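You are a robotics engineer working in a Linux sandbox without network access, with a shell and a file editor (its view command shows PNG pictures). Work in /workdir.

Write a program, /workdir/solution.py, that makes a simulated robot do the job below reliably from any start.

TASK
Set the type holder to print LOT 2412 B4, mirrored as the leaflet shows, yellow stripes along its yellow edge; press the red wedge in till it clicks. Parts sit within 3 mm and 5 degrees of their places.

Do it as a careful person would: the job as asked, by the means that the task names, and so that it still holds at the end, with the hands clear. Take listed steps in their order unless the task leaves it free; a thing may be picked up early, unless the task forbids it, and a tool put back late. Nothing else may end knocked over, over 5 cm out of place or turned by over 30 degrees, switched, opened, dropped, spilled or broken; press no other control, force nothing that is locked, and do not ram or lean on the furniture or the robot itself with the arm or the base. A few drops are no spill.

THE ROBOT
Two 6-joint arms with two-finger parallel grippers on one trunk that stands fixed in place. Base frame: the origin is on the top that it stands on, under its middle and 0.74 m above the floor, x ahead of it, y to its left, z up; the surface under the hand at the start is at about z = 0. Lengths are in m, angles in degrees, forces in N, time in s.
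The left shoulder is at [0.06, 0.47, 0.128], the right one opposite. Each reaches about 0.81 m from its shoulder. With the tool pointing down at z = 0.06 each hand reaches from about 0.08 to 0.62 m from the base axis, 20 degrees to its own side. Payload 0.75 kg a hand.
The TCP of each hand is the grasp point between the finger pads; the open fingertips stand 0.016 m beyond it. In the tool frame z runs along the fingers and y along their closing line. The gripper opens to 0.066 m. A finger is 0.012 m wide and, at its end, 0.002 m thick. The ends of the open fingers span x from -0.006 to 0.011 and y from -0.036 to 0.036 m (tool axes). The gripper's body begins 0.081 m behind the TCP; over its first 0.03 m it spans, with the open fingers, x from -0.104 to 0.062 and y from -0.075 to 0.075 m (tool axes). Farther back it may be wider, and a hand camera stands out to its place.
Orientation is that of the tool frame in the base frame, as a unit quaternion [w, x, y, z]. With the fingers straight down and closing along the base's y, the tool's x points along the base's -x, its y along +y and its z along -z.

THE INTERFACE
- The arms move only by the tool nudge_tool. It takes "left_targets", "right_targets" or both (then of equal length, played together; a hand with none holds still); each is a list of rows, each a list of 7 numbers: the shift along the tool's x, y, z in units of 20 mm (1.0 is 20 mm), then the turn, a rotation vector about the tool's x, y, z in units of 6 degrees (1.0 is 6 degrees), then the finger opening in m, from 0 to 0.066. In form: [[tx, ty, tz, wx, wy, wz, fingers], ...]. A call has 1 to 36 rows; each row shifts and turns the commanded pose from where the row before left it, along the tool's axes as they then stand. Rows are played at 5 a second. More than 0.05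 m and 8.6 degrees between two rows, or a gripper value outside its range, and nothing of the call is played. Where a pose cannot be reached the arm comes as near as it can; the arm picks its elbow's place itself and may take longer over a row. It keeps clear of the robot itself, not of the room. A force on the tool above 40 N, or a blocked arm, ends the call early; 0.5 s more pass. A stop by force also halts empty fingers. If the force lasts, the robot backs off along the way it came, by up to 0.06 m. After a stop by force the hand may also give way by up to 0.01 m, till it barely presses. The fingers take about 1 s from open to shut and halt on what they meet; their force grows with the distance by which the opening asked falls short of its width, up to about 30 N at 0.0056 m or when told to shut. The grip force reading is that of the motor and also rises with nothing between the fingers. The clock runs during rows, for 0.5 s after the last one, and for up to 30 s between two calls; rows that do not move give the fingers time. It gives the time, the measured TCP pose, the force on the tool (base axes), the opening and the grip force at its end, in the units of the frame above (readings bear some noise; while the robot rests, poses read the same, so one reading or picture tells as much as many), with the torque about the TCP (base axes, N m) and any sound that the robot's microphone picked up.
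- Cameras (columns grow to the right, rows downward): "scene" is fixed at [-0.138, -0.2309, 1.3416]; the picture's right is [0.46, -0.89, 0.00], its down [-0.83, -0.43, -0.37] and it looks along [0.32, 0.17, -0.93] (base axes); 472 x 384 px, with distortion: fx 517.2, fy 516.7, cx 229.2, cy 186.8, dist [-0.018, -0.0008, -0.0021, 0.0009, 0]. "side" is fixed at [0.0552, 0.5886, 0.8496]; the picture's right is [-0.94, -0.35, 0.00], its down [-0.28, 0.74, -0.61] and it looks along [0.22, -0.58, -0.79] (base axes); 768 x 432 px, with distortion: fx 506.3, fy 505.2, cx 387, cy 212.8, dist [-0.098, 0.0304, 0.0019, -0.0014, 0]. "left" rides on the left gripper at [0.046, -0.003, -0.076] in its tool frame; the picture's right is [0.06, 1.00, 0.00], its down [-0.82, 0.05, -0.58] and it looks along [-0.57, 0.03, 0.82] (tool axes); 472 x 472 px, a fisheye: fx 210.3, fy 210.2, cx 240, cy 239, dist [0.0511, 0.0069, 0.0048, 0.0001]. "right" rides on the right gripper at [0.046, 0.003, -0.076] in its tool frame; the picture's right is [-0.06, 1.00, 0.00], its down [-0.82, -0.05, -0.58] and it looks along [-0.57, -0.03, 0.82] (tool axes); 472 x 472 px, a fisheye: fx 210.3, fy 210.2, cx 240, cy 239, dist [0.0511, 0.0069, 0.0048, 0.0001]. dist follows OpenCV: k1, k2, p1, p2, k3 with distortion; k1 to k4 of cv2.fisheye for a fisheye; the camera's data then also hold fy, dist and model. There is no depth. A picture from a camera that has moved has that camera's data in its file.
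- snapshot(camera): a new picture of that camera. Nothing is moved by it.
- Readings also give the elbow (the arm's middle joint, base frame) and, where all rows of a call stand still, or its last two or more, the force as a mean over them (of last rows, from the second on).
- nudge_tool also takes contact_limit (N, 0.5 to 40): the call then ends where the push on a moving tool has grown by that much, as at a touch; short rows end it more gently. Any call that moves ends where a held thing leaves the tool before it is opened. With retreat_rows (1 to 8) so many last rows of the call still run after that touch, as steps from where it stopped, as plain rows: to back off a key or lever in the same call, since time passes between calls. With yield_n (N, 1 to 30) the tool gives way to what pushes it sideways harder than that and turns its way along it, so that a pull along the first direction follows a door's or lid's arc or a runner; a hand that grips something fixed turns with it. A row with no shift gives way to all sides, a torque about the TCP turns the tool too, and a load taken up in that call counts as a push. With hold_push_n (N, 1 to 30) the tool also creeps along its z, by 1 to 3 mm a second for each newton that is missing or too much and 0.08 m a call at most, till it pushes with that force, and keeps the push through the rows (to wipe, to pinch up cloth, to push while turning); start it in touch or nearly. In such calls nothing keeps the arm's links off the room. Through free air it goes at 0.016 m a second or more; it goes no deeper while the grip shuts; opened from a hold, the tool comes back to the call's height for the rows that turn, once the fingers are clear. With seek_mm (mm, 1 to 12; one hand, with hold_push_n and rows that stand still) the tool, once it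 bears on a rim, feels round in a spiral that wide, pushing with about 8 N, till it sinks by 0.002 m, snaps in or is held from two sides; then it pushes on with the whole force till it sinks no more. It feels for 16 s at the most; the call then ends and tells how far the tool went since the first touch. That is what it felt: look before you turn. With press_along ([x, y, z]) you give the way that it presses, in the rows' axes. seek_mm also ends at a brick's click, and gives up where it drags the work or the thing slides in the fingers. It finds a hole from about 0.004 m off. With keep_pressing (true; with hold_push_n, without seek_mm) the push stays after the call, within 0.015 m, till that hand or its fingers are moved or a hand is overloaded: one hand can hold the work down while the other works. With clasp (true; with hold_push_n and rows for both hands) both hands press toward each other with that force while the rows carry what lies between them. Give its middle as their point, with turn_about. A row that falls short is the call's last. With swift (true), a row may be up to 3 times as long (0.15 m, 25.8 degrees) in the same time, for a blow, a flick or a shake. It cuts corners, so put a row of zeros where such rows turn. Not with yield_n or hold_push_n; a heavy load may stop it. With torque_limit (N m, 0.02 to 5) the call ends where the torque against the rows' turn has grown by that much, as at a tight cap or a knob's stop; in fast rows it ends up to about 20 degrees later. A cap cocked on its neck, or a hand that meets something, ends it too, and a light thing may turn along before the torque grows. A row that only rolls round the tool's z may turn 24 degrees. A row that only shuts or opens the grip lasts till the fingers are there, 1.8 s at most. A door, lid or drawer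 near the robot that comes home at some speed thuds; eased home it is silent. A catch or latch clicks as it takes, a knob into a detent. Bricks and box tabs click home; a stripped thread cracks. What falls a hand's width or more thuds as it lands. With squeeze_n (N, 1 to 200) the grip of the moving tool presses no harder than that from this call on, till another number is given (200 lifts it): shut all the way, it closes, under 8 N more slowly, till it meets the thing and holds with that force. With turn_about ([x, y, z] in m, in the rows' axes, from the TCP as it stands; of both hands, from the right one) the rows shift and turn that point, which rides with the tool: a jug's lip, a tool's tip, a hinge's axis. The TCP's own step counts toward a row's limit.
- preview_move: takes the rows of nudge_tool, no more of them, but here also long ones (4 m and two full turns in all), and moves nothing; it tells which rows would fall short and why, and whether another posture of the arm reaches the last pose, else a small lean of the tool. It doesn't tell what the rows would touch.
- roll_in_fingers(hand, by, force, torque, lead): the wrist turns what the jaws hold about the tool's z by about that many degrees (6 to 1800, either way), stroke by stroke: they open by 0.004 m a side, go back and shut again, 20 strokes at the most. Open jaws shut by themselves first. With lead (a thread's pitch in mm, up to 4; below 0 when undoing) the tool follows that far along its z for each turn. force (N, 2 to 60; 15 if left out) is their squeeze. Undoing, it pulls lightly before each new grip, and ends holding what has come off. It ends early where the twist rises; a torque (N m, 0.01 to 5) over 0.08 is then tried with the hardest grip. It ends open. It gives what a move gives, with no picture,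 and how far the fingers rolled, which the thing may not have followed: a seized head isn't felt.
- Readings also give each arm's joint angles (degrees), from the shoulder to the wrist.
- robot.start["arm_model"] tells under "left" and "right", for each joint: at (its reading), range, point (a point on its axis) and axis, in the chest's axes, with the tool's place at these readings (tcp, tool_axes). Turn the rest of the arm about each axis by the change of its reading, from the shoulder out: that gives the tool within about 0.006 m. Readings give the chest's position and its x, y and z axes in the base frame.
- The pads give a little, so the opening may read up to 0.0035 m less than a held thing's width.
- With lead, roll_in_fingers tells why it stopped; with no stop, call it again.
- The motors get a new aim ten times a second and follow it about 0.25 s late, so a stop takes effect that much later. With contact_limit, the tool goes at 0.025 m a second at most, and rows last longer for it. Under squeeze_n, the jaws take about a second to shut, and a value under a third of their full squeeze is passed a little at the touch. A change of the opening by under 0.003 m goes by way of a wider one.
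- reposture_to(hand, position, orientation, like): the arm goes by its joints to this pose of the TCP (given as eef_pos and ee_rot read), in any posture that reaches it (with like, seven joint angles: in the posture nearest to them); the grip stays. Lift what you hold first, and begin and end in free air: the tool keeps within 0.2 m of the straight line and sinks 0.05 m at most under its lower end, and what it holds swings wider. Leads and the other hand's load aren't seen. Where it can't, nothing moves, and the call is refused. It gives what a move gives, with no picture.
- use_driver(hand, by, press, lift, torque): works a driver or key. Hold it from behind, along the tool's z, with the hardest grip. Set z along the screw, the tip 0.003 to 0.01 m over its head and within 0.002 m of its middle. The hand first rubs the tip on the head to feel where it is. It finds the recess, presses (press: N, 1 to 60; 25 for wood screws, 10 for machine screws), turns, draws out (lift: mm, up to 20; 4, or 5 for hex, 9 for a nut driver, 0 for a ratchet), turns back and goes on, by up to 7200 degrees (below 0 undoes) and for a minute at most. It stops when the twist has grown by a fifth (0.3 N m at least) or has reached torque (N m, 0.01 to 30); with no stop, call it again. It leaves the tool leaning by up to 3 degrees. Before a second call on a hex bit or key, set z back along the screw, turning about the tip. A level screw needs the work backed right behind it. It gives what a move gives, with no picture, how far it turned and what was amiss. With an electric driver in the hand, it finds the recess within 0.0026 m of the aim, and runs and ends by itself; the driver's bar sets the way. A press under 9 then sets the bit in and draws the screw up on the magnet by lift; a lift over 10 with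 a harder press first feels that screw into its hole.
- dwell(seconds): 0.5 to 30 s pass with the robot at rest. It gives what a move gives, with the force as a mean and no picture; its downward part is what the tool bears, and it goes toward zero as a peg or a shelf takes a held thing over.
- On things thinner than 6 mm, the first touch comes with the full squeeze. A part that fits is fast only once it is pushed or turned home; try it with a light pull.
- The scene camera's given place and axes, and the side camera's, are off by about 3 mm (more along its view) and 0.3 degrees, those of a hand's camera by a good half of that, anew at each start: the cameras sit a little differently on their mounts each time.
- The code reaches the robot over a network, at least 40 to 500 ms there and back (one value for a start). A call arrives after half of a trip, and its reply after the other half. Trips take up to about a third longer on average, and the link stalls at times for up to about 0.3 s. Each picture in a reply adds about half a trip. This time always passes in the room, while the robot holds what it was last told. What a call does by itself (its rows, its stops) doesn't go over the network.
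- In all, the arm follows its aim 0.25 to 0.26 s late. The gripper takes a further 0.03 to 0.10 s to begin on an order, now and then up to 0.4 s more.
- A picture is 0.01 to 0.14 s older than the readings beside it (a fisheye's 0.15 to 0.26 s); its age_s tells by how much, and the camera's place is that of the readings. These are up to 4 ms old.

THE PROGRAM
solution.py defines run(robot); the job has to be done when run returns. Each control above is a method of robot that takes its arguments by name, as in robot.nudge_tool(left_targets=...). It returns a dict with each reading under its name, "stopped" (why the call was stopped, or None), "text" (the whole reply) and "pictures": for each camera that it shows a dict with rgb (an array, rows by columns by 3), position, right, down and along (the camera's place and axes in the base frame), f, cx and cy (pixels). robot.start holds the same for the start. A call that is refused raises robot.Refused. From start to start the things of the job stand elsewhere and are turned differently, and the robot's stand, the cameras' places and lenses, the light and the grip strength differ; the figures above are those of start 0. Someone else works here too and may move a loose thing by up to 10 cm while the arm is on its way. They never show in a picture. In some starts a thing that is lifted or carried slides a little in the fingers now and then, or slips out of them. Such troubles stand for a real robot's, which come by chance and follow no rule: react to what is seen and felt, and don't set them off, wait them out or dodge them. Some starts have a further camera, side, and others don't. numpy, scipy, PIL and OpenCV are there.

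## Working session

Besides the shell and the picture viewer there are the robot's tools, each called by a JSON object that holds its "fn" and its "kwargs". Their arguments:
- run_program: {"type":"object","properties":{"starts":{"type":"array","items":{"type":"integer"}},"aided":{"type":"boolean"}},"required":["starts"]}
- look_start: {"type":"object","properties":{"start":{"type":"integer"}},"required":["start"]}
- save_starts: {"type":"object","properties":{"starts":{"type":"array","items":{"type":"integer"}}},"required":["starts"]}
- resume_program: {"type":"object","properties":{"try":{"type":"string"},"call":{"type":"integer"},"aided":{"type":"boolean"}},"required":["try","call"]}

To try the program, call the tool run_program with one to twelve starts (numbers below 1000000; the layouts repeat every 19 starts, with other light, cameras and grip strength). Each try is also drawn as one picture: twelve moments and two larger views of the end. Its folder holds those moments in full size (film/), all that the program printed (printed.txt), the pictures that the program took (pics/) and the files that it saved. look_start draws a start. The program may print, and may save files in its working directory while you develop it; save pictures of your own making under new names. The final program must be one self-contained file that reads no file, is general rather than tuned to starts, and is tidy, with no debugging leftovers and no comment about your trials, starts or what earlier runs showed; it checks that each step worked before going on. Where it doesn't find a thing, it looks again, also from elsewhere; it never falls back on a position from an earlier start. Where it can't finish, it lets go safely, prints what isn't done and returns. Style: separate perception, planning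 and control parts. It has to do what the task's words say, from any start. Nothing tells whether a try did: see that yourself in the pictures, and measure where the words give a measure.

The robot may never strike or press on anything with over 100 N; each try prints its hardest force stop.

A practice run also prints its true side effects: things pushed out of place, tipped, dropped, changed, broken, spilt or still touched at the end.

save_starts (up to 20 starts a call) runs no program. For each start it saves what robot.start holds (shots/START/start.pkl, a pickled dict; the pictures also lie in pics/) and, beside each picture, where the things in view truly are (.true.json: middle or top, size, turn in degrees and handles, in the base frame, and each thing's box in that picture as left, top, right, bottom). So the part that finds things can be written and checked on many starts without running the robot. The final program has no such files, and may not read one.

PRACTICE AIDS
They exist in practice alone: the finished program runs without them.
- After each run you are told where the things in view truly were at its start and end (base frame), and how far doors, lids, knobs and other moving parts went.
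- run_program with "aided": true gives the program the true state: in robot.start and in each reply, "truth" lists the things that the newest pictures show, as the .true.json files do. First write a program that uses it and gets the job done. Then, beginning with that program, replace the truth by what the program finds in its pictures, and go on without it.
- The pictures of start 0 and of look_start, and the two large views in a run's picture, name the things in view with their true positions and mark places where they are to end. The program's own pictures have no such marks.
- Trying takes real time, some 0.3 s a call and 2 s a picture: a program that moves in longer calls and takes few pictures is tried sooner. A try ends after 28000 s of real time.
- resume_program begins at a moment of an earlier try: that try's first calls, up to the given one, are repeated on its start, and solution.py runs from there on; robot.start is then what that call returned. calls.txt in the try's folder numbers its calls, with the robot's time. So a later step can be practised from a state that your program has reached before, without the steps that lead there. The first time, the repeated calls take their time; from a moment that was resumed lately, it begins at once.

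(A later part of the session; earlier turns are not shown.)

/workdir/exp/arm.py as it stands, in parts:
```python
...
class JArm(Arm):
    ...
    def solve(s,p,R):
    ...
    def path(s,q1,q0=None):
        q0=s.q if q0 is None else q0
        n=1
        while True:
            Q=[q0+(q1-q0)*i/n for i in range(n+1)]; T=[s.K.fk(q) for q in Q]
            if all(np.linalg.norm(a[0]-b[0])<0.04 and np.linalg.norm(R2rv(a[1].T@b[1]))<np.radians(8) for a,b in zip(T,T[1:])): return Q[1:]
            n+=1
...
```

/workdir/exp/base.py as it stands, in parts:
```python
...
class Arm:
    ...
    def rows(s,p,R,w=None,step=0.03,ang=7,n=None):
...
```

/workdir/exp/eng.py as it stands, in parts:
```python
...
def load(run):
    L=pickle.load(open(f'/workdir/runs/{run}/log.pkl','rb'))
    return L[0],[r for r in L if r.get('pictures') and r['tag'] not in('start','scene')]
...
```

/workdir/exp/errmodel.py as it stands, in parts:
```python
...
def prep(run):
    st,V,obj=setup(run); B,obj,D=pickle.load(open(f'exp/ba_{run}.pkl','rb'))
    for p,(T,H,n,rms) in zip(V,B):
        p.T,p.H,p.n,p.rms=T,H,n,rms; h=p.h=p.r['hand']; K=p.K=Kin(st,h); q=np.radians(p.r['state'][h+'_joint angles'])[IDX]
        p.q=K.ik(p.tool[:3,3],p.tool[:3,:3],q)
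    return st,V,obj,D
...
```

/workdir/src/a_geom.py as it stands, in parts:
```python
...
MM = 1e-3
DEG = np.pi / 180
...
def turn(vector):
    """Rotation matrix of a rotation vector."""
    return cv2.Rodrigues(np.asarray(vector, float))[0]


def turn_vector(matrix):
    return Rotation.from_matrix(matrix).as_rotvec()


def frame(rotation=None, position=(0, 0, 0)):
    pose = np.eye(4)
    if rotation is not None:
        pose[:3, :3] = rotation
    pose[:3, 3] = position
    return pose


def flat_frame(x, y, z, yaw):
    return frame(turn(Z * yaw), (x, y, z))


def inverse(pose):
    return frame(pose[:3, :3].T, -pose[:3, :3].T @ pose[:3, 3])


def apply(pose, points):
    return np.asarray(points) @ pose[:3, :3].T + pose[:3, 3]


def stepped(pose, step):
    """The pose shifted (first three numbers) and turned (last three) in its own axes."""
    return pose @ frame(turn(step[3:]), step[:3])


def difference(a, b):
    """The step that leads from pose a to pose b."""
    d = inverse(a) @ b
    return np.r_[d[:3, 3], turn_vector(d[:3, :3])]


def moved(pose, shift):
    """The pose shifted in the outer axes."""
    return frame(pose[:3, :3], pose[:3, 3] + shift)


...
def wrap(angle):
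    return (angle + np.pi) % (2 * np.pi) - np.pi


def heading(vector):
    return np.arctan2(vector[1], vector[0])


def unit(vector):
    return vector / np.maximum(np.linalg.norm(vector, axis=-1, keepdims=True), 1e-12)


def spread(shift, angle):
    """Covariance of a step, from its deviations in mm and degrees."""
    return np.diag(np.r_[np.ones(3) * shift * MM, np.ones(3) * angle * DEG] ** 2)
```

View /workdir/v/a.png

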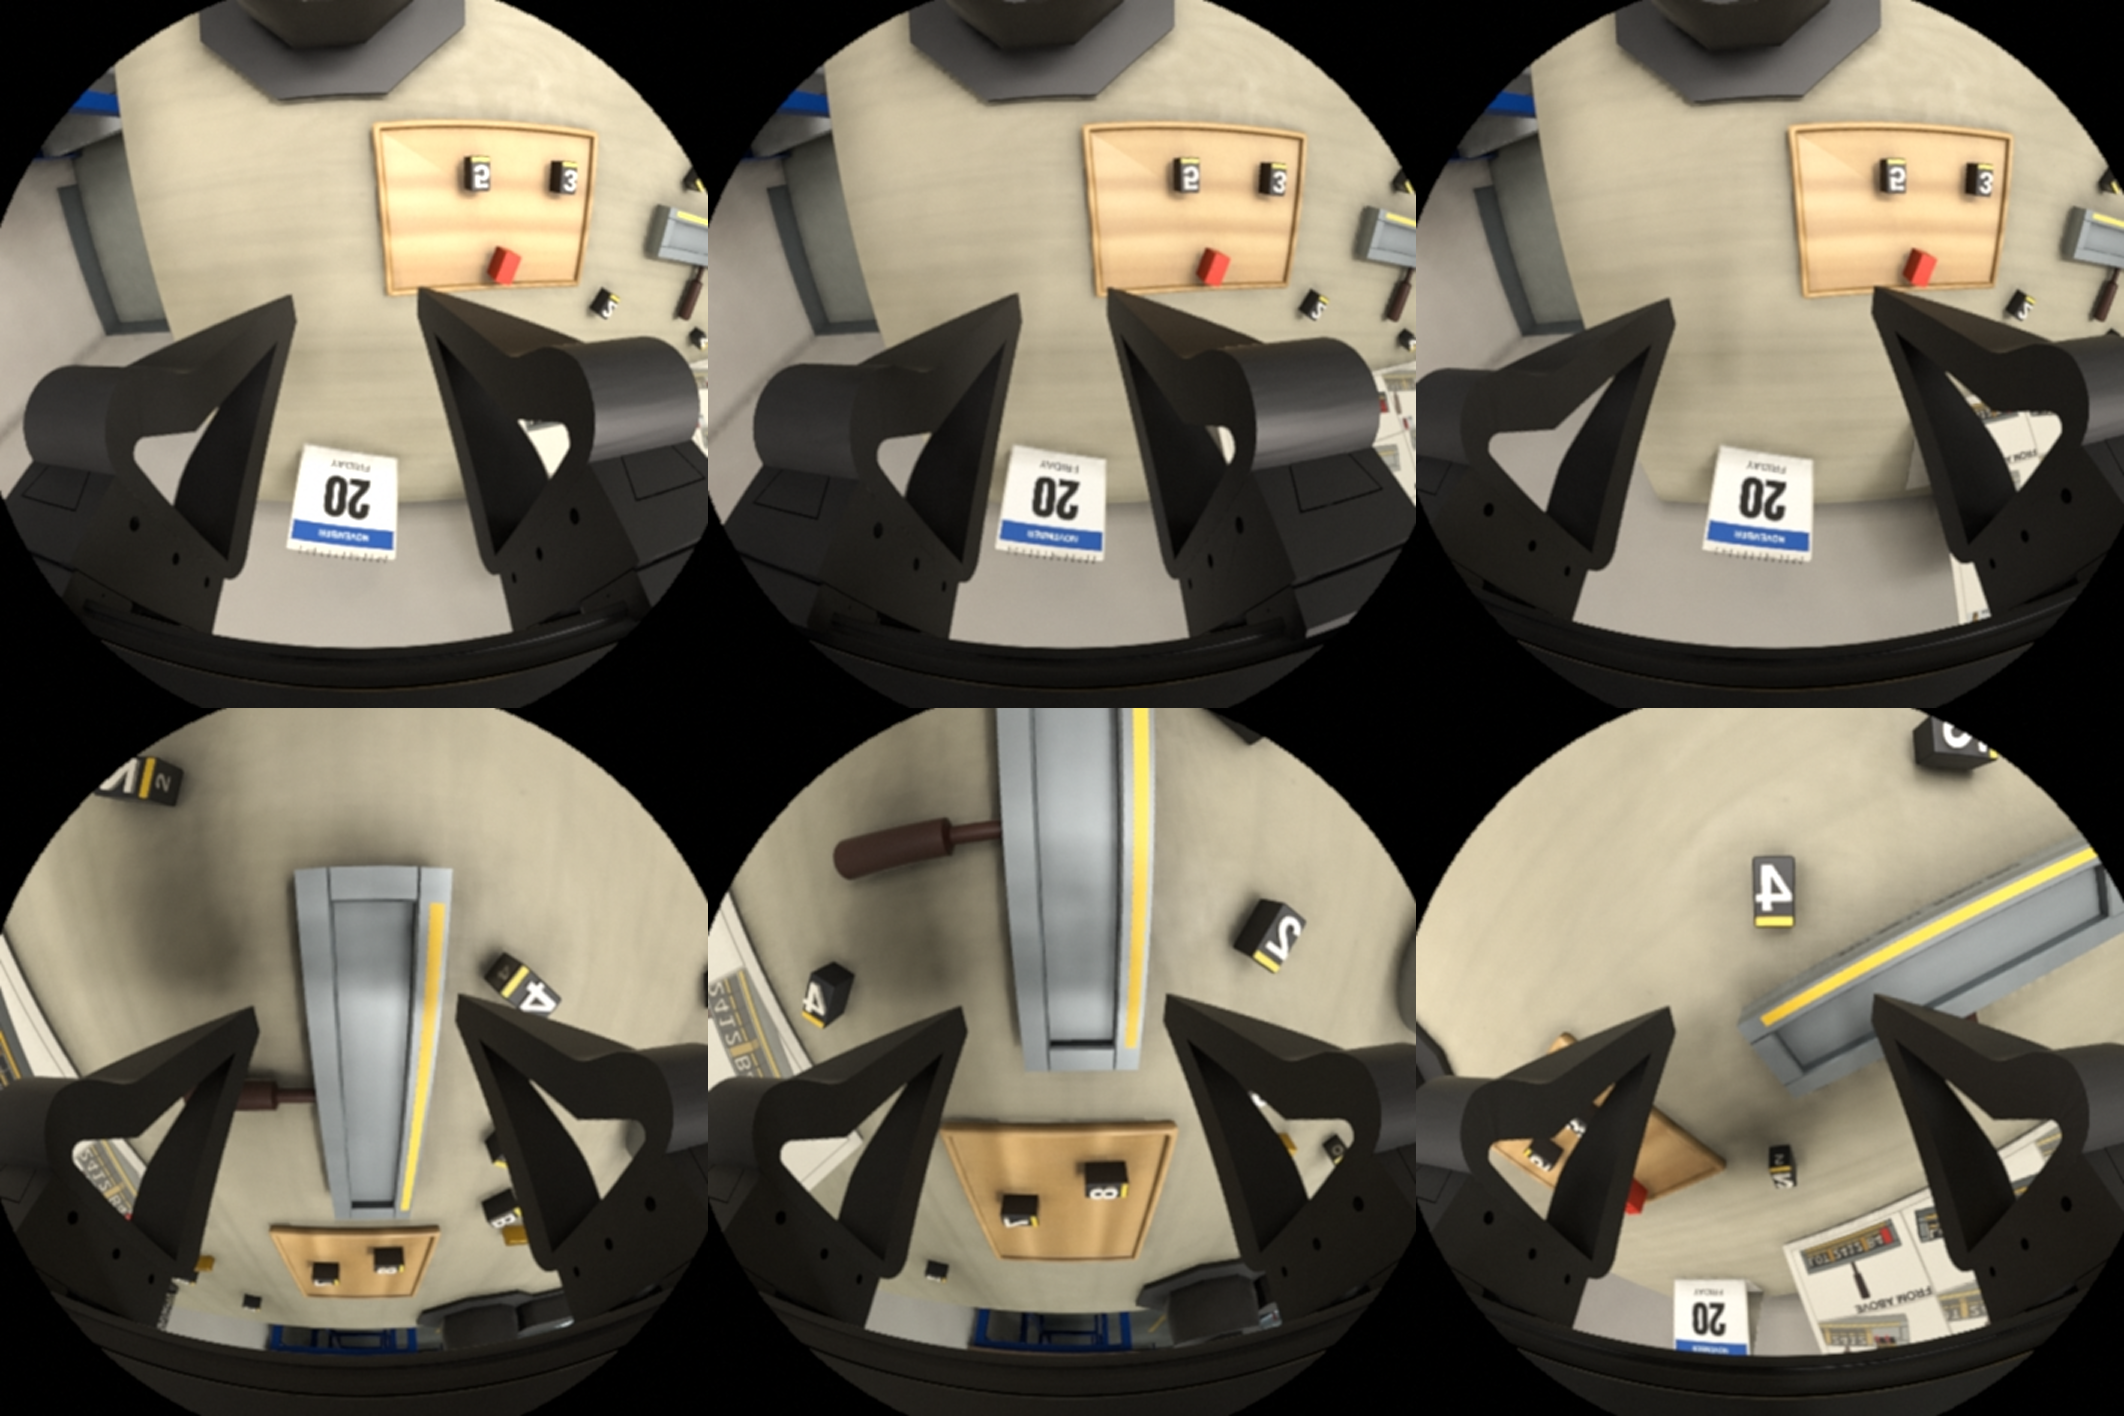

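```bash
cd /workdir; cat > src/b_arm.py <<'E'


# ---------------------------------------------------------------- arm model

class Kinematics:
    """An arm's nominal chain, and the errors by which the real arm departs from it.

    The errors are six joint offsets, a step of the arm's foot and a step of the hand camera on its mount.
    """

    ERROR_SPREAD = np.r_[[2.5 * DEG] * 6, [6 * MM] * 3, [1 * DEG] * 3, [2 * MM] * 3, [0.25 * DEG] * 3]
    UPPER_ARM, FOREARM, HAND, ELBOW_CRANK = 0.306, 0.3, 0.2, 11.3 * DEG

    def __init__(self, start, hand):
        model, chest, used = start["arm_model"][hand], np.array(start["chest position"]), [0, 1, 3, 4, 5, 6]
        self.home = np.radians(model["at"])[used]
        self.limits = np.radians(model["range"])[used]
        self.points = np.array(model["point"])[used] + chest
        self.axes = unit(np.array(model["axis"])[used])
        self.shoulder = self.points[1]
        self.tool = frame(Rotation.from_matrix(np.array(model["tool_axes"]).T).as_matrix(), model["tcp"] + chest)
        self.mount = inverse(self.tool) @ camera_frame(start["pictures"][hand])
        self.errors = np.zeros(18)

    def chain(self, joints):
        """The nominal tool pose, and a point and an axis for each joint."""
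        link, points, axes = np.eye(4), [], []
        for point, axis, angle in zip(self.points, self.axes, joints - self.home):
            points.append(apply(link, point))
            axes.append(link[:3, :3] @ axis)
            rotation = turn(axis * angle)
            link = link @ frame(rotation, point - rotation @ point)
        return link @ self.tool, np.array(points), np.array(axes)

    def nominal(self, joints):
        return self.chain(joints)[0]

    def jacobian(self, joints):
        """Shift and turn of the tool in base axes for each joint."""
        pose, points, axes = self.chain(joints)
        return np.vstack([np.cross(axes, pose[:3, 3] - points).T, axes.T])

    def nominal_joints(self, pose, joints):
        """The joint angles near the given ones for a nominal tool pose, or None."""
        joints = np.array(joints, float)
        for _ in range(25):
            now, points, axes = self.chain(joints)
            miss = np.r_[pose[:3, 3] - now[:3, 3], self.HAND * turn_vector(pose[:3, :3] @ now[:3, :3].T)]
            if np.linalg.norm(miss) < 1e-5:
                return joints
            slope = np.vstack([np.cross(axes, now[:3, 3] - points).T, self.HAND * axes.T])
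            step = np.linalg.solve(slope.T @ slope + 1e-6 * np.eye(6), slope.T @ miss)
            joints += step * min(1, 0.4 / np.abs(step).max())
        return None

    def foot(self):
        rotation = turn(self.errors[9:12])
        return frame(rotation, self.points[0] - rotation @ self.points[0] + self.errors[6:9])

    def camera_mount(self):
        return stepped(self.mount, self.errors[12:])

    def pose(self, joints):
        """Where the tool truly is at these joint readings."""
        return self.foot() @ self.nominal(joints + self.errors[:6])

    def camera(self, joints):
        """Where the camera truly is, and the step that each error gives it."""
        tool, points, axes = self.chain(joints + self.errors[:6])
        camera = tool @ self.camera_mount()
        pivots, axes = np.vstack([points, [self.points[0]] * 3]), np.vstack([axes, np.eye(3)])
        turns = np.hstack([np.cross(axes, camera[:3, 3] - pivots) @ camera[:3, :3], axes @ camera[:3, :3]])
        shifts = np.hstack([camera[:3, :3], np.zeros((3, 3))])
        return self.foot() @ camera, np.vstack([turns[:6], shifts, turns[6:], np.eye(6)]).T

    def joints_for(self, pose):
        """The joint readings at which the tool truly has this pose, elbow up, or None."""
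        pose = inverse(self.foot()) @ pose
        wrist = apply(pose, -self.HAND * Z) - self.shoulder
        span = np.linalg.norm(wrist)
        if not 0.16 < span < 0.597:
            return None
        a, b, sign = self.UPPER_ARM, self.FOREARM, self.axes[0, 2]
        lean = np.arctan2(np.hypot(*wrist[:2]), wrist[2]) - np.arccos((a * a + span * span - b * b) / (2 * a * span))
        bend = np.pi - np.arccos((a * a + b * b - span * span) / (2 * a * b))
        roll = wrap(heading(wrist) - heading(pose[:3, 1]) + np.pi / 2)
        seed = [sign * heading(wrist), lean - self.ELBOW_CRANK, bend + self.ELBOW_CRANK, 0, np.pi - lean - bend, sign * roll]
        joints = self.nominal_joints(pose, seed)
        if joints is None:
            return None
        joints = wrap(joints - self.errors[:6])
        inside = (joints > self.limits[:, 0] + 4 * DEG) & (joints < self.limits[:, 1] - 4 * DEG)
        return joints if inside.all() and joints[4] > 12 * DEG else None


def camera_frame(picture):
    axes = np.array([picture["right"], picture["down"], picture["along"]]).T
    return frame(Rotation.from_matrix(axes).as_matrix(), picture["position"])
E
cat > exp/fit0.py <<'E'
import sys; sys.path.insert(0,'/workdir/exp')
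from errmodel import *
exec(open('/workdir/src/b_arm.py').read())
st,V,obj,D=prep('005_start0'); out={}
for h in('right','left'):
    K=Kinematics(st,h); G=[p for p in V if p.h==h and p.n>=4 and p.rms<0.46]
    for p in G: p.q=K.nominal_joints(p.given@inverse(K.mount),p.q); p.W=np.linalg.inv(np.linalg.inv(p.H/10+np.eye(6))+spread(.3,.1))
    for it in range(6):
        H=np.diag(1/K.ERROR_SPREAD**2); g=-H@K.errors; R=[]
        for p in G:
            C,J=K.camera(p.q); e=difference(C,p.T); w=1/(1+e@p.W@e/20) if it>1 else 1; H=H+w*J.T@p.W@J; g=g+w*J.T@p.W@e; R.append(np.r_[C[:3,:3]@e[:3]/MM,C[:3,:3]@e[3:]/DEG])
        K.errors+=np.linalg.solve(H,g)
    u=np.r_[[DEG]*6,[MM]*3,[DEG]*3,[MM]*3,[DEG]*3]
    print(h,len(G),1.48*np.median(np.abs(R),0),'\n',K.errors/u,'\n',np.sqrt(np.diag(np.linalg.inv(H)))/u); out[h]=K.errors
    T=K.pose(G[3].q); print(K.joints_for(T)-G[3].q)
pickle.dump(out,open('exp/err0.pkl','wb'))
E
python3 exp/fit0.py; cat shots/0/pics/*side*.true.json | python3 -c "
import json,sys
d=json.load(sys.stdin)
print([t['name'] for t in d])"; cat shots/*/pics/*.true.json | grep -o '"name": "[^"]*"' | sort | uniq -c
```

```text
right 39 [0.39 0.48 0.27 0.1  0.08 0.05] 
 [ 0.16  0.25 -0.31 -0.73  2.02 -1.59  5.51  0.15 -1.67  0.19  0.09  0.03  1.72 -0.1  -0.63 -0.15 -0.   -0.05] 
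 [0.93 0.18 0.08 0.04 0.08 0.25 0.34 0.19 0.71 0.16 0.08 0.93 0.23 0.35 0.5  0.03 0.15 0.2 ]
[-0. -0.  0. -0. -0. -0.]
left 33 [0.43 0.75 0.38 0.19 0.14 0.05] 
 [-0.12  0.43  0.11  0.13  2.49 -0.94 10.27 -0.22 -0.39  0.04 -0.48  0.02  0.29 -0.3  -1.05 -0.03 -0.15 -0.1 ] 
 [0.93 0.17 0.1  0.04 0.08 0.25 0.37 0.28 0.79 0.14 0.07 0.93 0.24 0.39 0.57 0.03 0.15 0.2 ]
[ 0. -0.  0. -0. -0.  0.]
    152 "name": "brass space"
     44 "name": "figure eight type"
     28 "name": "figure five type"
    152 "name": "figure four type"
     76 "name": "figure one type"
     44 "name": "figure seven type"
     48 "name": "figure three type"
    152 "name": "figure two type"
      8 "name": "leaflet"
     76 "name": "letter b type"
     76 "name": "letter l type"
     76 "name": "letter o type"
     76 "name": "letter t type"
     76 "name": "lock wedge"
     56 "name": "type case"
     76 "name": "type holder"Traceback (most recent call last):
  File "<string>", line 4, in <module>
    print([t['name'] for t in d])
           ~^^^^^^^^
TypeError: string indices must be integers, not 'str'
```

```bash
cd /workdir; cat > exp/x1.py <<'E'
exec(open('/workdir/src/a_geom.py').read()); exec(open('/workdir/src/b_arm.py').read())
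import pickle,time
np.set_printoptions(precision=2,suppress=True,linewidth=200)
LOG=[]
def save(): pickle.dump(LOG,open('log.pkl','wb'))
BAND=np.array([.25,1.0,.65,.28,.3,.3])*DEG
DOWN=np.diag([-1.,1,-1])
class A:
    def __init__(s,robot,h):
        s.robot=robot; s.h=h; s.K=Kinematics(robot.start,h); s.K.errors=pickle.load(open('/workdir/exp/err0.pkl','rb'))[h]
        s.q=s.K.home.copy(); s.c=s.q.copy(); s.w=0.066; s.slack=np.zeros(6); s.r=robot.start
    def read(s,r):
        q=r[s.h+'_ee_rot']; T=frame(Rotation.from_quat([*q[1:],q[0]]).as_matrix(),r[s.h+'_eef_pos'])
        s.q=s.K.nominal_joints(T,np.radians(r[s.h+'_joint angles'])[[0,1,3,4,5,6]]); s.r=r
    def play(s,Q,tag='',w=None,**k):
        s.w=s.w if w is None else w; P=[s.K.nominal(q) for q in [s.c]+list(Q)]; rows=[]
        for a,b in zip(P,P[1:]):
            d=difference(a,b); rows.append([*map(float,d[:3]/0.02),*map(float,d[3:]/DEG/6),s.w])
        q0,c0=s.q,s.c
        for i in range(0,len(rows),36): r=s.robot.nudge_tool(**{s.h+'_targets':rows[i:i+36]},**k)
        s.read(r); s.c=np.array(Q[-1]); dq=s.q-q0
        s.slack=np.where(np.abs(dq)>0.25*DEG,np.sign(dq)*BAND,np.clip(s.slack+s.c-c0-dq,-1.3*BAND,1.3*BAND))
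        LOG.append(dict(r,tag=tag,hand=s.h,q=s.q,c=s.c,rows=rows)); return r
    def path(s,q0,q1,mm=40,deg=8):
        n=1
        while True:
            Q=[q0+(q1-q0)*i/n for i in range(n+1)]; T=[s.K.nominal(q) for q in Q]; D=np.array([difference(a,b) for a,b in zip(T,T[1:])])
            if np.linalg.norm(D[:,:3],axis=1).max()<mm*MM and np.linalg.norm(D[:,3:],axis=1).max()<deg*DEG: return Q[1:]
            n+=1
    def goq(s,g,tag='',w=None,mm=40,still=1,**k):
        need=g-s.q; c=np.where(np.abs(need)>0.06*DEG,s.c+need+np.sign(need)*BAND-s.slack,s.c)
        return s.play(s.path(s.c,c,mm)+[c]*still,tag,w,**k)
    def pose(s): return s.K.pose(s.q)
    def go(s,T,tag='',w=None,n=1,tol=0.6,mm=40,**k):
        g=s.K.joints_for(T)
        for i in range(n):
            r=s.goq(g,tag,w,mm,**k); e=(s.pose()[:3,3]-T[:3,3])/MM
            print(tag,i,r['t'],'e',e,'dq',(s.q-g)/DEG,'F',r[s.h+'_ft_force'],r['stopped'] or '')
            if np.abs(e).max()<tol: break
    def grip(s,w,tag='grip',**k):
        r=s.play([s.c]*2,tag,w,**k); print(tag,r['t'],r[s.h+'_width'],r[s.h+'_finger_force'])
    def snap(s,tag='',name=None):
        r=s.robot.snapshot(camera=s.h); LOG.append(dict(r,tag=tag,hand=s.h,state=s.r,q=s.q,pose=s.pose()))
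        s.truth=r.get('truth',[])
        for t in s.truth:
            if name and t['name'] in name and np.linalg.norm(np.array(t['centre'])-s.pose()[:3,3])<0.2: print('   ',tag,t['name'],t['centre'],t['yaw'],t['tilt'],t['foot_top_z'])
    def find(s,name):
        t=min((t for t in s.truth if t['name']==name),key=lambda t:np.linalg.norm(np.array(t['centre'])-s.pose()[:3,3]))
        T=flat_frame(*t['centre'][:2],t['foot_top_z'][0],t['yaw']*DEG)
        return T@frame(None,(0,-0.037,0)) if 'holder' in name else T
def tool(T,tip,flip=0): return T@frame(turn(Z*np.pi*flip)@DOWN,(0,0,tip+0.016))@frame(None,(-0.003,0,0))
E
cat > solution.py <<'E'
exec(open('/workdir/exp/x1.py').read())
def run(robot):
    LOG.append(dict(robot.start,tag='start'))
    try: body(robot)
    finally: save()
def body(robot):
    R=A(robot,'right'); L=A(robot,'left')
    L.go(frame(DOWN,(0.27,0.45,0.2)),'park')
    T=frame(DOWN,(0.25,-0.08,0.14)); g=R.K.joints_for(T); R.goq(g)
    u=np.array([1,1,-1,1,1,1])*DEG; c=R.c.copy()
    R.play(R.path(c,c-3*u),'big'); R.play(R.path(R.c,c,5)+[c],'big')
    for k in range(12): R.play([R.c+0.06*u],'stair+')
    for k in range(20): R.play([R.c-0.15*u],'stair-')
    for k in range(3): R.play([R.c],'rest')
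    for n in(1,3,8,1,3,8):
        R.play(R.path(R.c,c-3*u),'back'); c0=R.c.copy(); R.play([c0+(c-c0)*(i+1)/n for i in range(n)] if n>1 else R.path(c0,c),f'appr{n}'); R.play([R.c],'rest')
    for d in(0.3,0.3,0.15,0.15,0.5,0.5): R.play([R.c+d*u*(i+1)/4 for i in range(4)],f'ramp{d}')
    R.snap('look')
    def carry(name,x,tip,press=False):
        P=R.find(name); 
        R.go(moved(tool(P,tip),Z*0.06),'above',w=0.05); R.snap('above',[name]); P=R.find(name)
        R.go(moved(tool(P,tip),Z*0.025),'hover',n=3,tol=1); R.go(tool(P,tip),'down',n=3,tol=1,mm=8); R.snap('down',[name])
        R.grip(0.0); R.snap('gripped',[name]); G=inverse(R.find(name))@R.pose()
        R.go(moved(R.pose(),Z*0.05),'lift',mm=15); R.snap('lifted',[name])
        H=R.find('type holder'); S=H@frame(None,(x,0,0.022))@G
        R.go(moved(S,Z*0.035),'over'); R.snap('over',[name,'type holder']); H=R.find('type holder'); S=H@frame(None,(x,0,0.022))@G
        R.go(moved(S,Z*0.004),'rim',n=5,tol=0.5,mm=8); R.snap('rim',[name,'type holder'])
        R.go(moved(S,-Z*0.005),'in',n=1,mm=3); R.snap('in',[name,'type holder'])
        R.go(moved(S,-Z*0.012),'in2',n=1,mm=3); R.snap('in2',[name,'type holder'])
        return H,S
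    H,S=carry('figure two type',0.076,0.011)
    for k in range(4):
        R.play(R.path(R.c,R.K.nominal_joints(moved(R.K.nominal(R.c),H[:3,0]*0.004),R.c),2)+[],'slide'); print('slide',(R.pose()[:3,3]-S[:3,3])/MM,R.r['right_ft_force']); R.snap('slide',['figure two type','type holder'])
    R.grip(0.04); R.snap('open',['figure two type','type holder']); R.go(moved(R.pose(),Z*0.06),'up',mm=15); R.snap('up',['figure two type','type holder'])
    R.go(frame(DOWN,(0.28,-0.25,0.12)),'via'); R.snap('via')
    H,S=carry('lock wedge',-0.080,0.014)
    for f in(4,8,14,22):
        r=R.play([R.c]*8,'press',hold_push_n=f); print(f,(R.pose()[:3,3]-S[:3,3])/MM,r['text'][-420:].replace('\n',' | ')); R.snap('press',['lock wedge','type holder'])
    R.grip(0.04); R.go(moved(R.pose(),Z*0.06),'up',mm=15,n=2); R.snap('up',['lock wedge','type holder'])
E
```

```text
(no output)
```

{"fn": "run_program", "kwargs": {"starts": [0], "aided": true}}

```text
start 0: the program crashed; ended at 152 s after 112 calls; force stops 0; side effects: none; picture: runs/006_start0/film.png
truly, at the start (base frame, m): type holder middle [0.285, -0.04, 0.011], turned -90.0 degrees; letter l type middle [0.034, -0.108, 0.011], turned 39.0 degrees; letter o type middle [0.032, 0.159, 0.011], turned 46.0 degrees; letter t type middle [0.493, 0.275, 0.011], turned -134.0 degrees; brass space middle [0.107, 0.139, 0.009], turned 82.0 degrees; figure two type middle [0.335, -0.19, 0.011], turned -111.0 degrees; figure four type middle [0.182, -0.097, 0.011], turned 58.0 degrees; figure one type middle [0.426, 0.372, 0.011], turned -110.0 degrees; figure two type middle [0.162, 0.0, 0.011], turned 155.0 degrees; brass space middle [0.445, 0.22, 0.009], turned 109.0 degrees; letter b type middle [0.143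, 0.08, 0.011], turned -50.0 degrees; figure four type middle [0.378, 0.021, 0.011], turned 142.0 degrees; lock wedge middle [0.3, -0.325, 0.018], turned -104.0 degrees; figure seven type middle [0.293, 0.195, 0.016], turned -90.0 degrees; type case middle [0.262, 0.215, 0.005], turned -90.0 degrees; figure eight type middle [0.231, 0.155, 0.016], turned -90.0 degrees
truly, at the end (base frame, m): type holder middle [0.285, -0.04, 0.011], turned -90.0 degrees; letter l type middle [0.034, -0.108, 0.011], turned 39.0 degrees; letter o type middle [0.032, 0.159, 0.011], turned 46.0 degrees; letter t type middle [0.493, 0.275, 0.011], turned -134.0 degrees; brass space middle [0.107, 0.139, 0.009], turned 82.0 degrees; figure two type middle [0.335, -0.19, 0.011], turned -111.0 degrees; figure four type middle [0.182, -0.097, 0.011], turned 58.0 degrees; figure one type middle [0.426, 0.372, 0.011], turned -110.0 degrees; figure two type middle [0.247, -0.123, 0.025], turned -89.0 degrees; brass space middle [0.445, 0.22, 0.009], turned 109.0 degrees; letter b type middle [0.143, 0.08, 0.011], turned -50.0 degrees; figure four type middle [0.378, 0.021, 0.011], turned 142.0 degrees; lock wedge middle [0.217, -0.313, 0.018], turned -102.0 degrees; type case middle [0.253, -0.335, 0.005], turned -85.0 degrees; figure five type middle [0.223, -0.357, 0.016], turned -85.0 degrees; figure three type middle [0.217, -0.277, 0.016], turned -85.0 degrees
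03 -8.86] [-0.3, 7.7, 13.9]
    slide type holder [0.285, -0.04, 0.011] -90.0 0 [0.0, 0.022]
    slide figure two type [0.335, -0.19, 0.011] -111.0 0 [0.0, 0.022]
    slide figure two type [0.247, -0.123, 0.025] -89.0 1 [0.014, 0.036]
grip 128.9 0.0395 0.2
    open type holder [0.285, -0.04, 0.011] -90.0 0 [0.0, 0.022]
    open figure two type [0.335, -0.19, 0.011] -111.0 0 [0.0, 0.022]
    open figure two type [0.247, -0.123, 0.025] -89.0 0 [0.014, 0.036]
up 0 131.6 e [  0.41  -2.19 -11.42] dq [-0.04  1.98 -0.35 -0.36  0.72  0.38] F [-0.5, -0.3, -2.1] 
    up type holder [0.285, -0.04, 0.011] -90.0 0 [0.0, 0.022]
    up figure two type [0.335, -0.19, 0.011] -111.0 0 [0.0, 0.022]
    up figure two type [0.247, -0.123, 0.025] -89.0 0 [0.014, 0.036]
via 0 135.7 e [-3.17 -0.85 -0.81] dq [-0.15 -0.35  0.56  0.77 -0.05 -0.9 ] F [2.3, 4.0, -0.4] 
above 0 140.1 e [1.47 0.11 0.53] dq [-0.17 -0.09 -0.02  0.05 -0.32 -0.31] F [2.7, 2.2, 0.5] 
    above lock wedge [0.3, -0.325, 0.018] -104.0 0 [0.005, 0.03]
hover 0 142.1 e [-1.63  0.57 -2.57] dq [0.21 0.5  0.05 0.11 0.05 0.2 ] F [0.3, 0.5, 1.0] 
hover 1 143.4 e [ 0.35 -0.41  1.15] dq [-0.16 -0.25  0.01  0.08  0.03 -0.15] F [2.5, 2.9, -0.2] 
hover 2 144.7 e [-1.22  0.97 -2.6 ] dq [ 0.3   0.38  0.19  0.01 -0.32  0.35] F [1.2, 0.0, 1.6] 
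down 0 146.4 e [ 0.05 -1.    0.7 ] dq [-0.23 -0.03 -0.14  0.09  0.42 -0.28] F [0.2, 0.0, 1.1] 
    down lock wedge [0.217, -0.313, 0.018] -102.0 0 [0.005, 0.03]
grip 148.8 0.0 21.4
    gripped lock wedge [0.217, -0.313, 0.018] -102.0 0 [0.005, 0.03]
lift 0 151.5 e [ 2.   -0.24  3.79] dq [-0.1  -0.69 -0.1  -0.25 -0.14  0.14] F [-0.7, 0.1, -1.8] 
    lifted lock wedge [0.217, -0.313, 0.018] -102.0 0 [0.005, 0.03]
Traceback (most recent call last):
  File "solution.py", line 4, in run
    try: body(robot)
         ~~~~^^^^^^^
  File "solution.py", line 36, in body
    H,S=carry('lock wedge',-0.080,0.014)
        ~~~~~^^^^^^^^^^^^^^^^^^^^^^^^^^^
  File "solution.py", line 26, in carry
    R.go(moved(S,Z*0.035),'over'); R.snap('over',[name,'type holder']); H=R.find('type holder'); S=H@frame(None,(x,0,0.022))@G
    ~~~~^^^^^^^^^^^^^^^^^^^^^^^^^
  File "<string>", line 37, in go
  File "<string>", line 31, in goq
TypeError: unsupported operand type(s) for -: 'NoneType' and 'float'
```

```bash
cd /workdir; cat runs/006_start0/printed.txt | head -90; ls runs/006_start0
```

```text
park 0 2.8 e [-1.27  0.04  0.06] dq [-0.81 -0.45  0.3   0.84 -0.12 -1.09] F [2.7, -0.1, 0.9] 
above 0 85.1 e [ 2.88 -0.29  0.39] dq [-0.07 -0.23  0.31 -0.68 -0.46  0.1 ] F [-0.9, -4.0, 0.2] 
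    above figure two type [0.162, 0.0, 0.011] 155.0 0 [0.0, 0.022]
hover 0 87.1 e [-1.57 -1.68 -1.58] dq [ 0.01  0.15  0.07  0.35  0.39 -0.2 ] F [-0.5, 0.9, 2.0] 
hover 1 88.4 e [0.55 1.22 0.36] dq [ 0.09  0.11 -0.26 -0.31 -0.02  0.45] F [-0.3, -0.5, -1.1] 
hover 2 89.6 e [-0.01 -2.17 -3.24] dq [-0.18 -0.06  0.77  0.34 -0.55 -0.18] F [1.1, 2.9, -1.1] 
down 0 91.7 e [-0.74  0.1   1.25] dq [ 0.15 -0.   -0.26 -0.16  0.43  0.2 ] F [1.2, 2.3, 0.8] 
down 1 93.1 e [ 1.31 -0.4  -1.14] dq [-0.16  0.32 -0.32 -0.01  0.4  -0.28] F [0.2, 0.1, 2.1] 
down 2 94.8 e [-2.34  1.31  1.49] dq [ 0.33 -0.23  0.09 -0.06 -0.27  0.45] F [1.0, 3.3, -0.5] 
    down figure two type [0.162, 0.0, 0.011] 155.0 0 [0.0, 0.022]
grip 97.0 0.0269 30.4
    gripped figure two type [0.162, 0.0, 0.011] 155.0 0 [0.0, 0.022]
lift 0 99.5 e [-0.3   1.71  2.37] dq [-0.01  0.17 -0.76  0.2   0.58  0.03] F [-0.1, -0.8, -1.5] 
    lifted figure two type [0.162, 0.002, 0.064] 155.0 0 [0.053, 0.075]
over 0 107.5 e [-0.02 -2.18  0.98] dq [-0.45 -0.87  1.04  0.65 -0.94 -0.73] F [1.4, 3.4, -0.1] 
    over type holder [0.285, -0.04, 0.011] -90.0 0 [0.0, 0.022]
    over figure two type [0.335, -0.19, 0.011] -111.0 0 [0.0, 0.022]
    over figure two type [0.248, -0.117, 0.07] -90.0 1 [0.059, 0.081]
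rim 0 110.3 e [-0.14 -0.36 -0.94] dq [ 0.2   0.17 -0.05 -0.47  0.14  0.62] F [1.3, 1.0, 1.0] 
rim 1 111.8 e [-0.42 -0.25 -0.58] dq [-0.12  0.08  0.01  0.35  0.08 -0.6 ] F [1.5, 1.8, -1.2] 
rim 2 113.1 e [-0.37 -0.06 -0.37] dq [ 0.1   0.03  0.04 -0.12 -0.02 -0.14] F [0.8, 1.3, -1.0] 
    rim type holder [0.285, -0.04, 0.011] -90.0 0 [0.0, 0.022]
    rim figure two type [0.335, -0.19, 0.011] -111.0 0 [0.0, 0.022]
    rim figure two type [0.247, -0.115, 0.037] -90.0 0 [0.026, 0.048]
in 0 116.3 e [-0.64  1.48  1.98] dq [ 0.09 -0.12 -0.25  0.22  0.2   0.63] F [-1.4, -0.4, 6.5] 
    in type holder [0.285, -0.04, 0.011] -90.0 0 [0.0, 0.022]
    in figure two type [0.335, -0.19, 0.011] -111.0 0 [0.0, 0.022]
    in figure two type [0.247, -0.114, 0.028] -91.0 0 [0.017, 0.039]
in2 0 118.7 e [-0.56  0.81  3.36] dq [ 0.1  -0.39 -0.15  0.07  0.3  -0.27] F [-3.8, -1.5, 16.5] 
    in2 type holder [0.285, -0.04, 0.011] -90.0 0 [0.0, 0.022]
    in2 figure two type [0.335, -0.19, 0.011] -111.0 0 [0.0, 0.022]
    in2 figure two type [0.247, -0.114, 0.025] -89.0 0 [0.014, 0.036]
slide [-0.66  0.73 -8.81] [-3.3, 2.8, 16.1]
    slide type holder [0.285, -0.04, 0.011] -90.0 0 [0.0, 0.022]
    slide figure two type [0.335, -0.19, 0.011] -111.0 0 [0.0, 0.022]
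    slide figure two type [0.247, -0.114, 0.025] -89.0 1 [0.014, 0.036]
slide [-0.79 -0.35 -8.86] [-0.3, 7.4, 14.0]
    slide type holder [0.285, -0.04, 0.011] -90.0 0 [0.0, 0.022]
    slide figure two type [0.335, -0.19, 0.011] -111.0 0 [0.0, 0.022]
    slide figure two type [0.247, -0.115, 0.025] -89.0 1 [0.014, 0.036]
slide [-0.52 -4.94 -8.96] [-0.3, 7.2, 13.7]
    slide type holder [0.285, -0.04, 0.011] -90.0 0 [0.0, 0.022]
    slide figure two type [0.335, -0.19, 0.011] -111.0 0 [0.0, 0.022]
    slide figure two type [0.247, -0.12, 0.025] -89.0 1 [0.014, 0.036]
slide [-0.62 -8.03 -8.86] [-0.3, 7.7, 13.9]
    slide type holder [0.285, -0.04, 0.011] -90.0 0 [0.0, 0.022]
    slide figure two type [0.335, -0.19, 0.011] -111.0 0 [0.0, 0.022]
    slide figure two type [0.247, -0.123, 0.025] -89.0 1 [0.014, 0.036]
grip 128.9 0.0395 0.2
    open type holder [0.285, -0.04, 0.011] -90.0 0 [0.0, 0.022]
    open figure two type [0.335, -0.19, 0.011] -111.0 0 [0.0, 0.022]
    open figure two type [0.247, -0.123, 0.025] -89.0 0 [0.014, 0.036]
up 0 131.6 e [  0.41  -2.19 -11.42] dq [-0.04  1.98 -0.35 -0.36  0.72  0.38] F [-0.5, -0.3, -2.1] 
    up type holder [0.285, -0.04, 0.011] -90.0 0 [0.0, 0.022]
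    up figure two type [0.335, -0.19, 0.011] -111.0 0 [0.0, 0.022]
    up figure two type [0.247, -0.123, 0.025] -89.0 0 [0.014, 0.036]
via 0 135.7 e [-3.17 -0.85 -0.81] dq [-0.15 -0.35  0.56  0.77 -0.05 -0.9 ] F [2.3, 4.0, -0.4] 
above 0 140.1 e [1.47 0.11 0.53] dq [-0.17 -0.09 -0.02  0.05 -0.32 -0.31] F [2.7, 2.2, 0.5] 
    above lock wedge [0.3, -0.325, 0.018] -104.0 0 [0.005, 0.03]
hover 0 142.1 e [-1.63  0.57 -2.57] dq [0.21 0.5  0.05 0.11 0.05 0.2 ] F [0.3, 0.5, 1.0] 
hover 1 143.4 e [ 0.35 -0.41  1.15] dq [-0.16 -0.25  0.01  0.08  0.03 -0.15] F [2.5, 2.9, -0.2] 
hover 2 144.7 e [-1.22  0.97 -2.6 ] dq [ 0.3   0.38  0.19  0.01 -0.32  0.35] F [1.2, 0.0, 1.6] 
down 0 146.4 e [ 0.05 -1.    0.7 ] dq [-0.23 -0.03 -0.14  0.09  0.42 -0.28] F [0.2, 0.0, 1.1] 
    down lock wedge [0.217, -0.313, 0.018] -102.0 0 [0.005, 0.03]
grip 148.8 0.0 21.4
    gripped lock wedge [0.217, -0.313, 0.018] -102.0 0 [0.005, 0.03]
lift 0 151.5 e [ 2.   -0.24  3.79] dq [-0.1  -0.69 -0.1  -0.25 -0.14  0.14] F [-0.7, 0.1, -1.8] 
    lifted lock wedge [0.217, -0.313, 0.018] -102.0 0 [0.005, 0.03]
Traceback (most recent call last):
  File "solution.py", line 4, in run
    try: body(robot)
         ~~~~^^^^^^^
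  File "solution.py", line 36, in body
    H,S=carry('lock wedge',-0.080,0.014)
        ~~~~~^^^^^^^^^^^^^^^^^^^^^^^^^^^
  File "solution.py", line 26, in carry
    R.go(moved(S,Z*0.035),'over'); R.snap('over',[name,'type holder']); H=R.find('type holder'); S=H@frame(None,(x,0,0.022))@G
    ~~~~^^^^^^^^^^^^^^^^^^^^^^^^^
  File "<string>", line 37, in go
  File "<string>", line 31, in goq
TypeError: unsupported operand type(s) for -: 'NoneType' and 'float'
calls.txt
film
film.png
log.pkl
pics
printed.txt
solution.py
```

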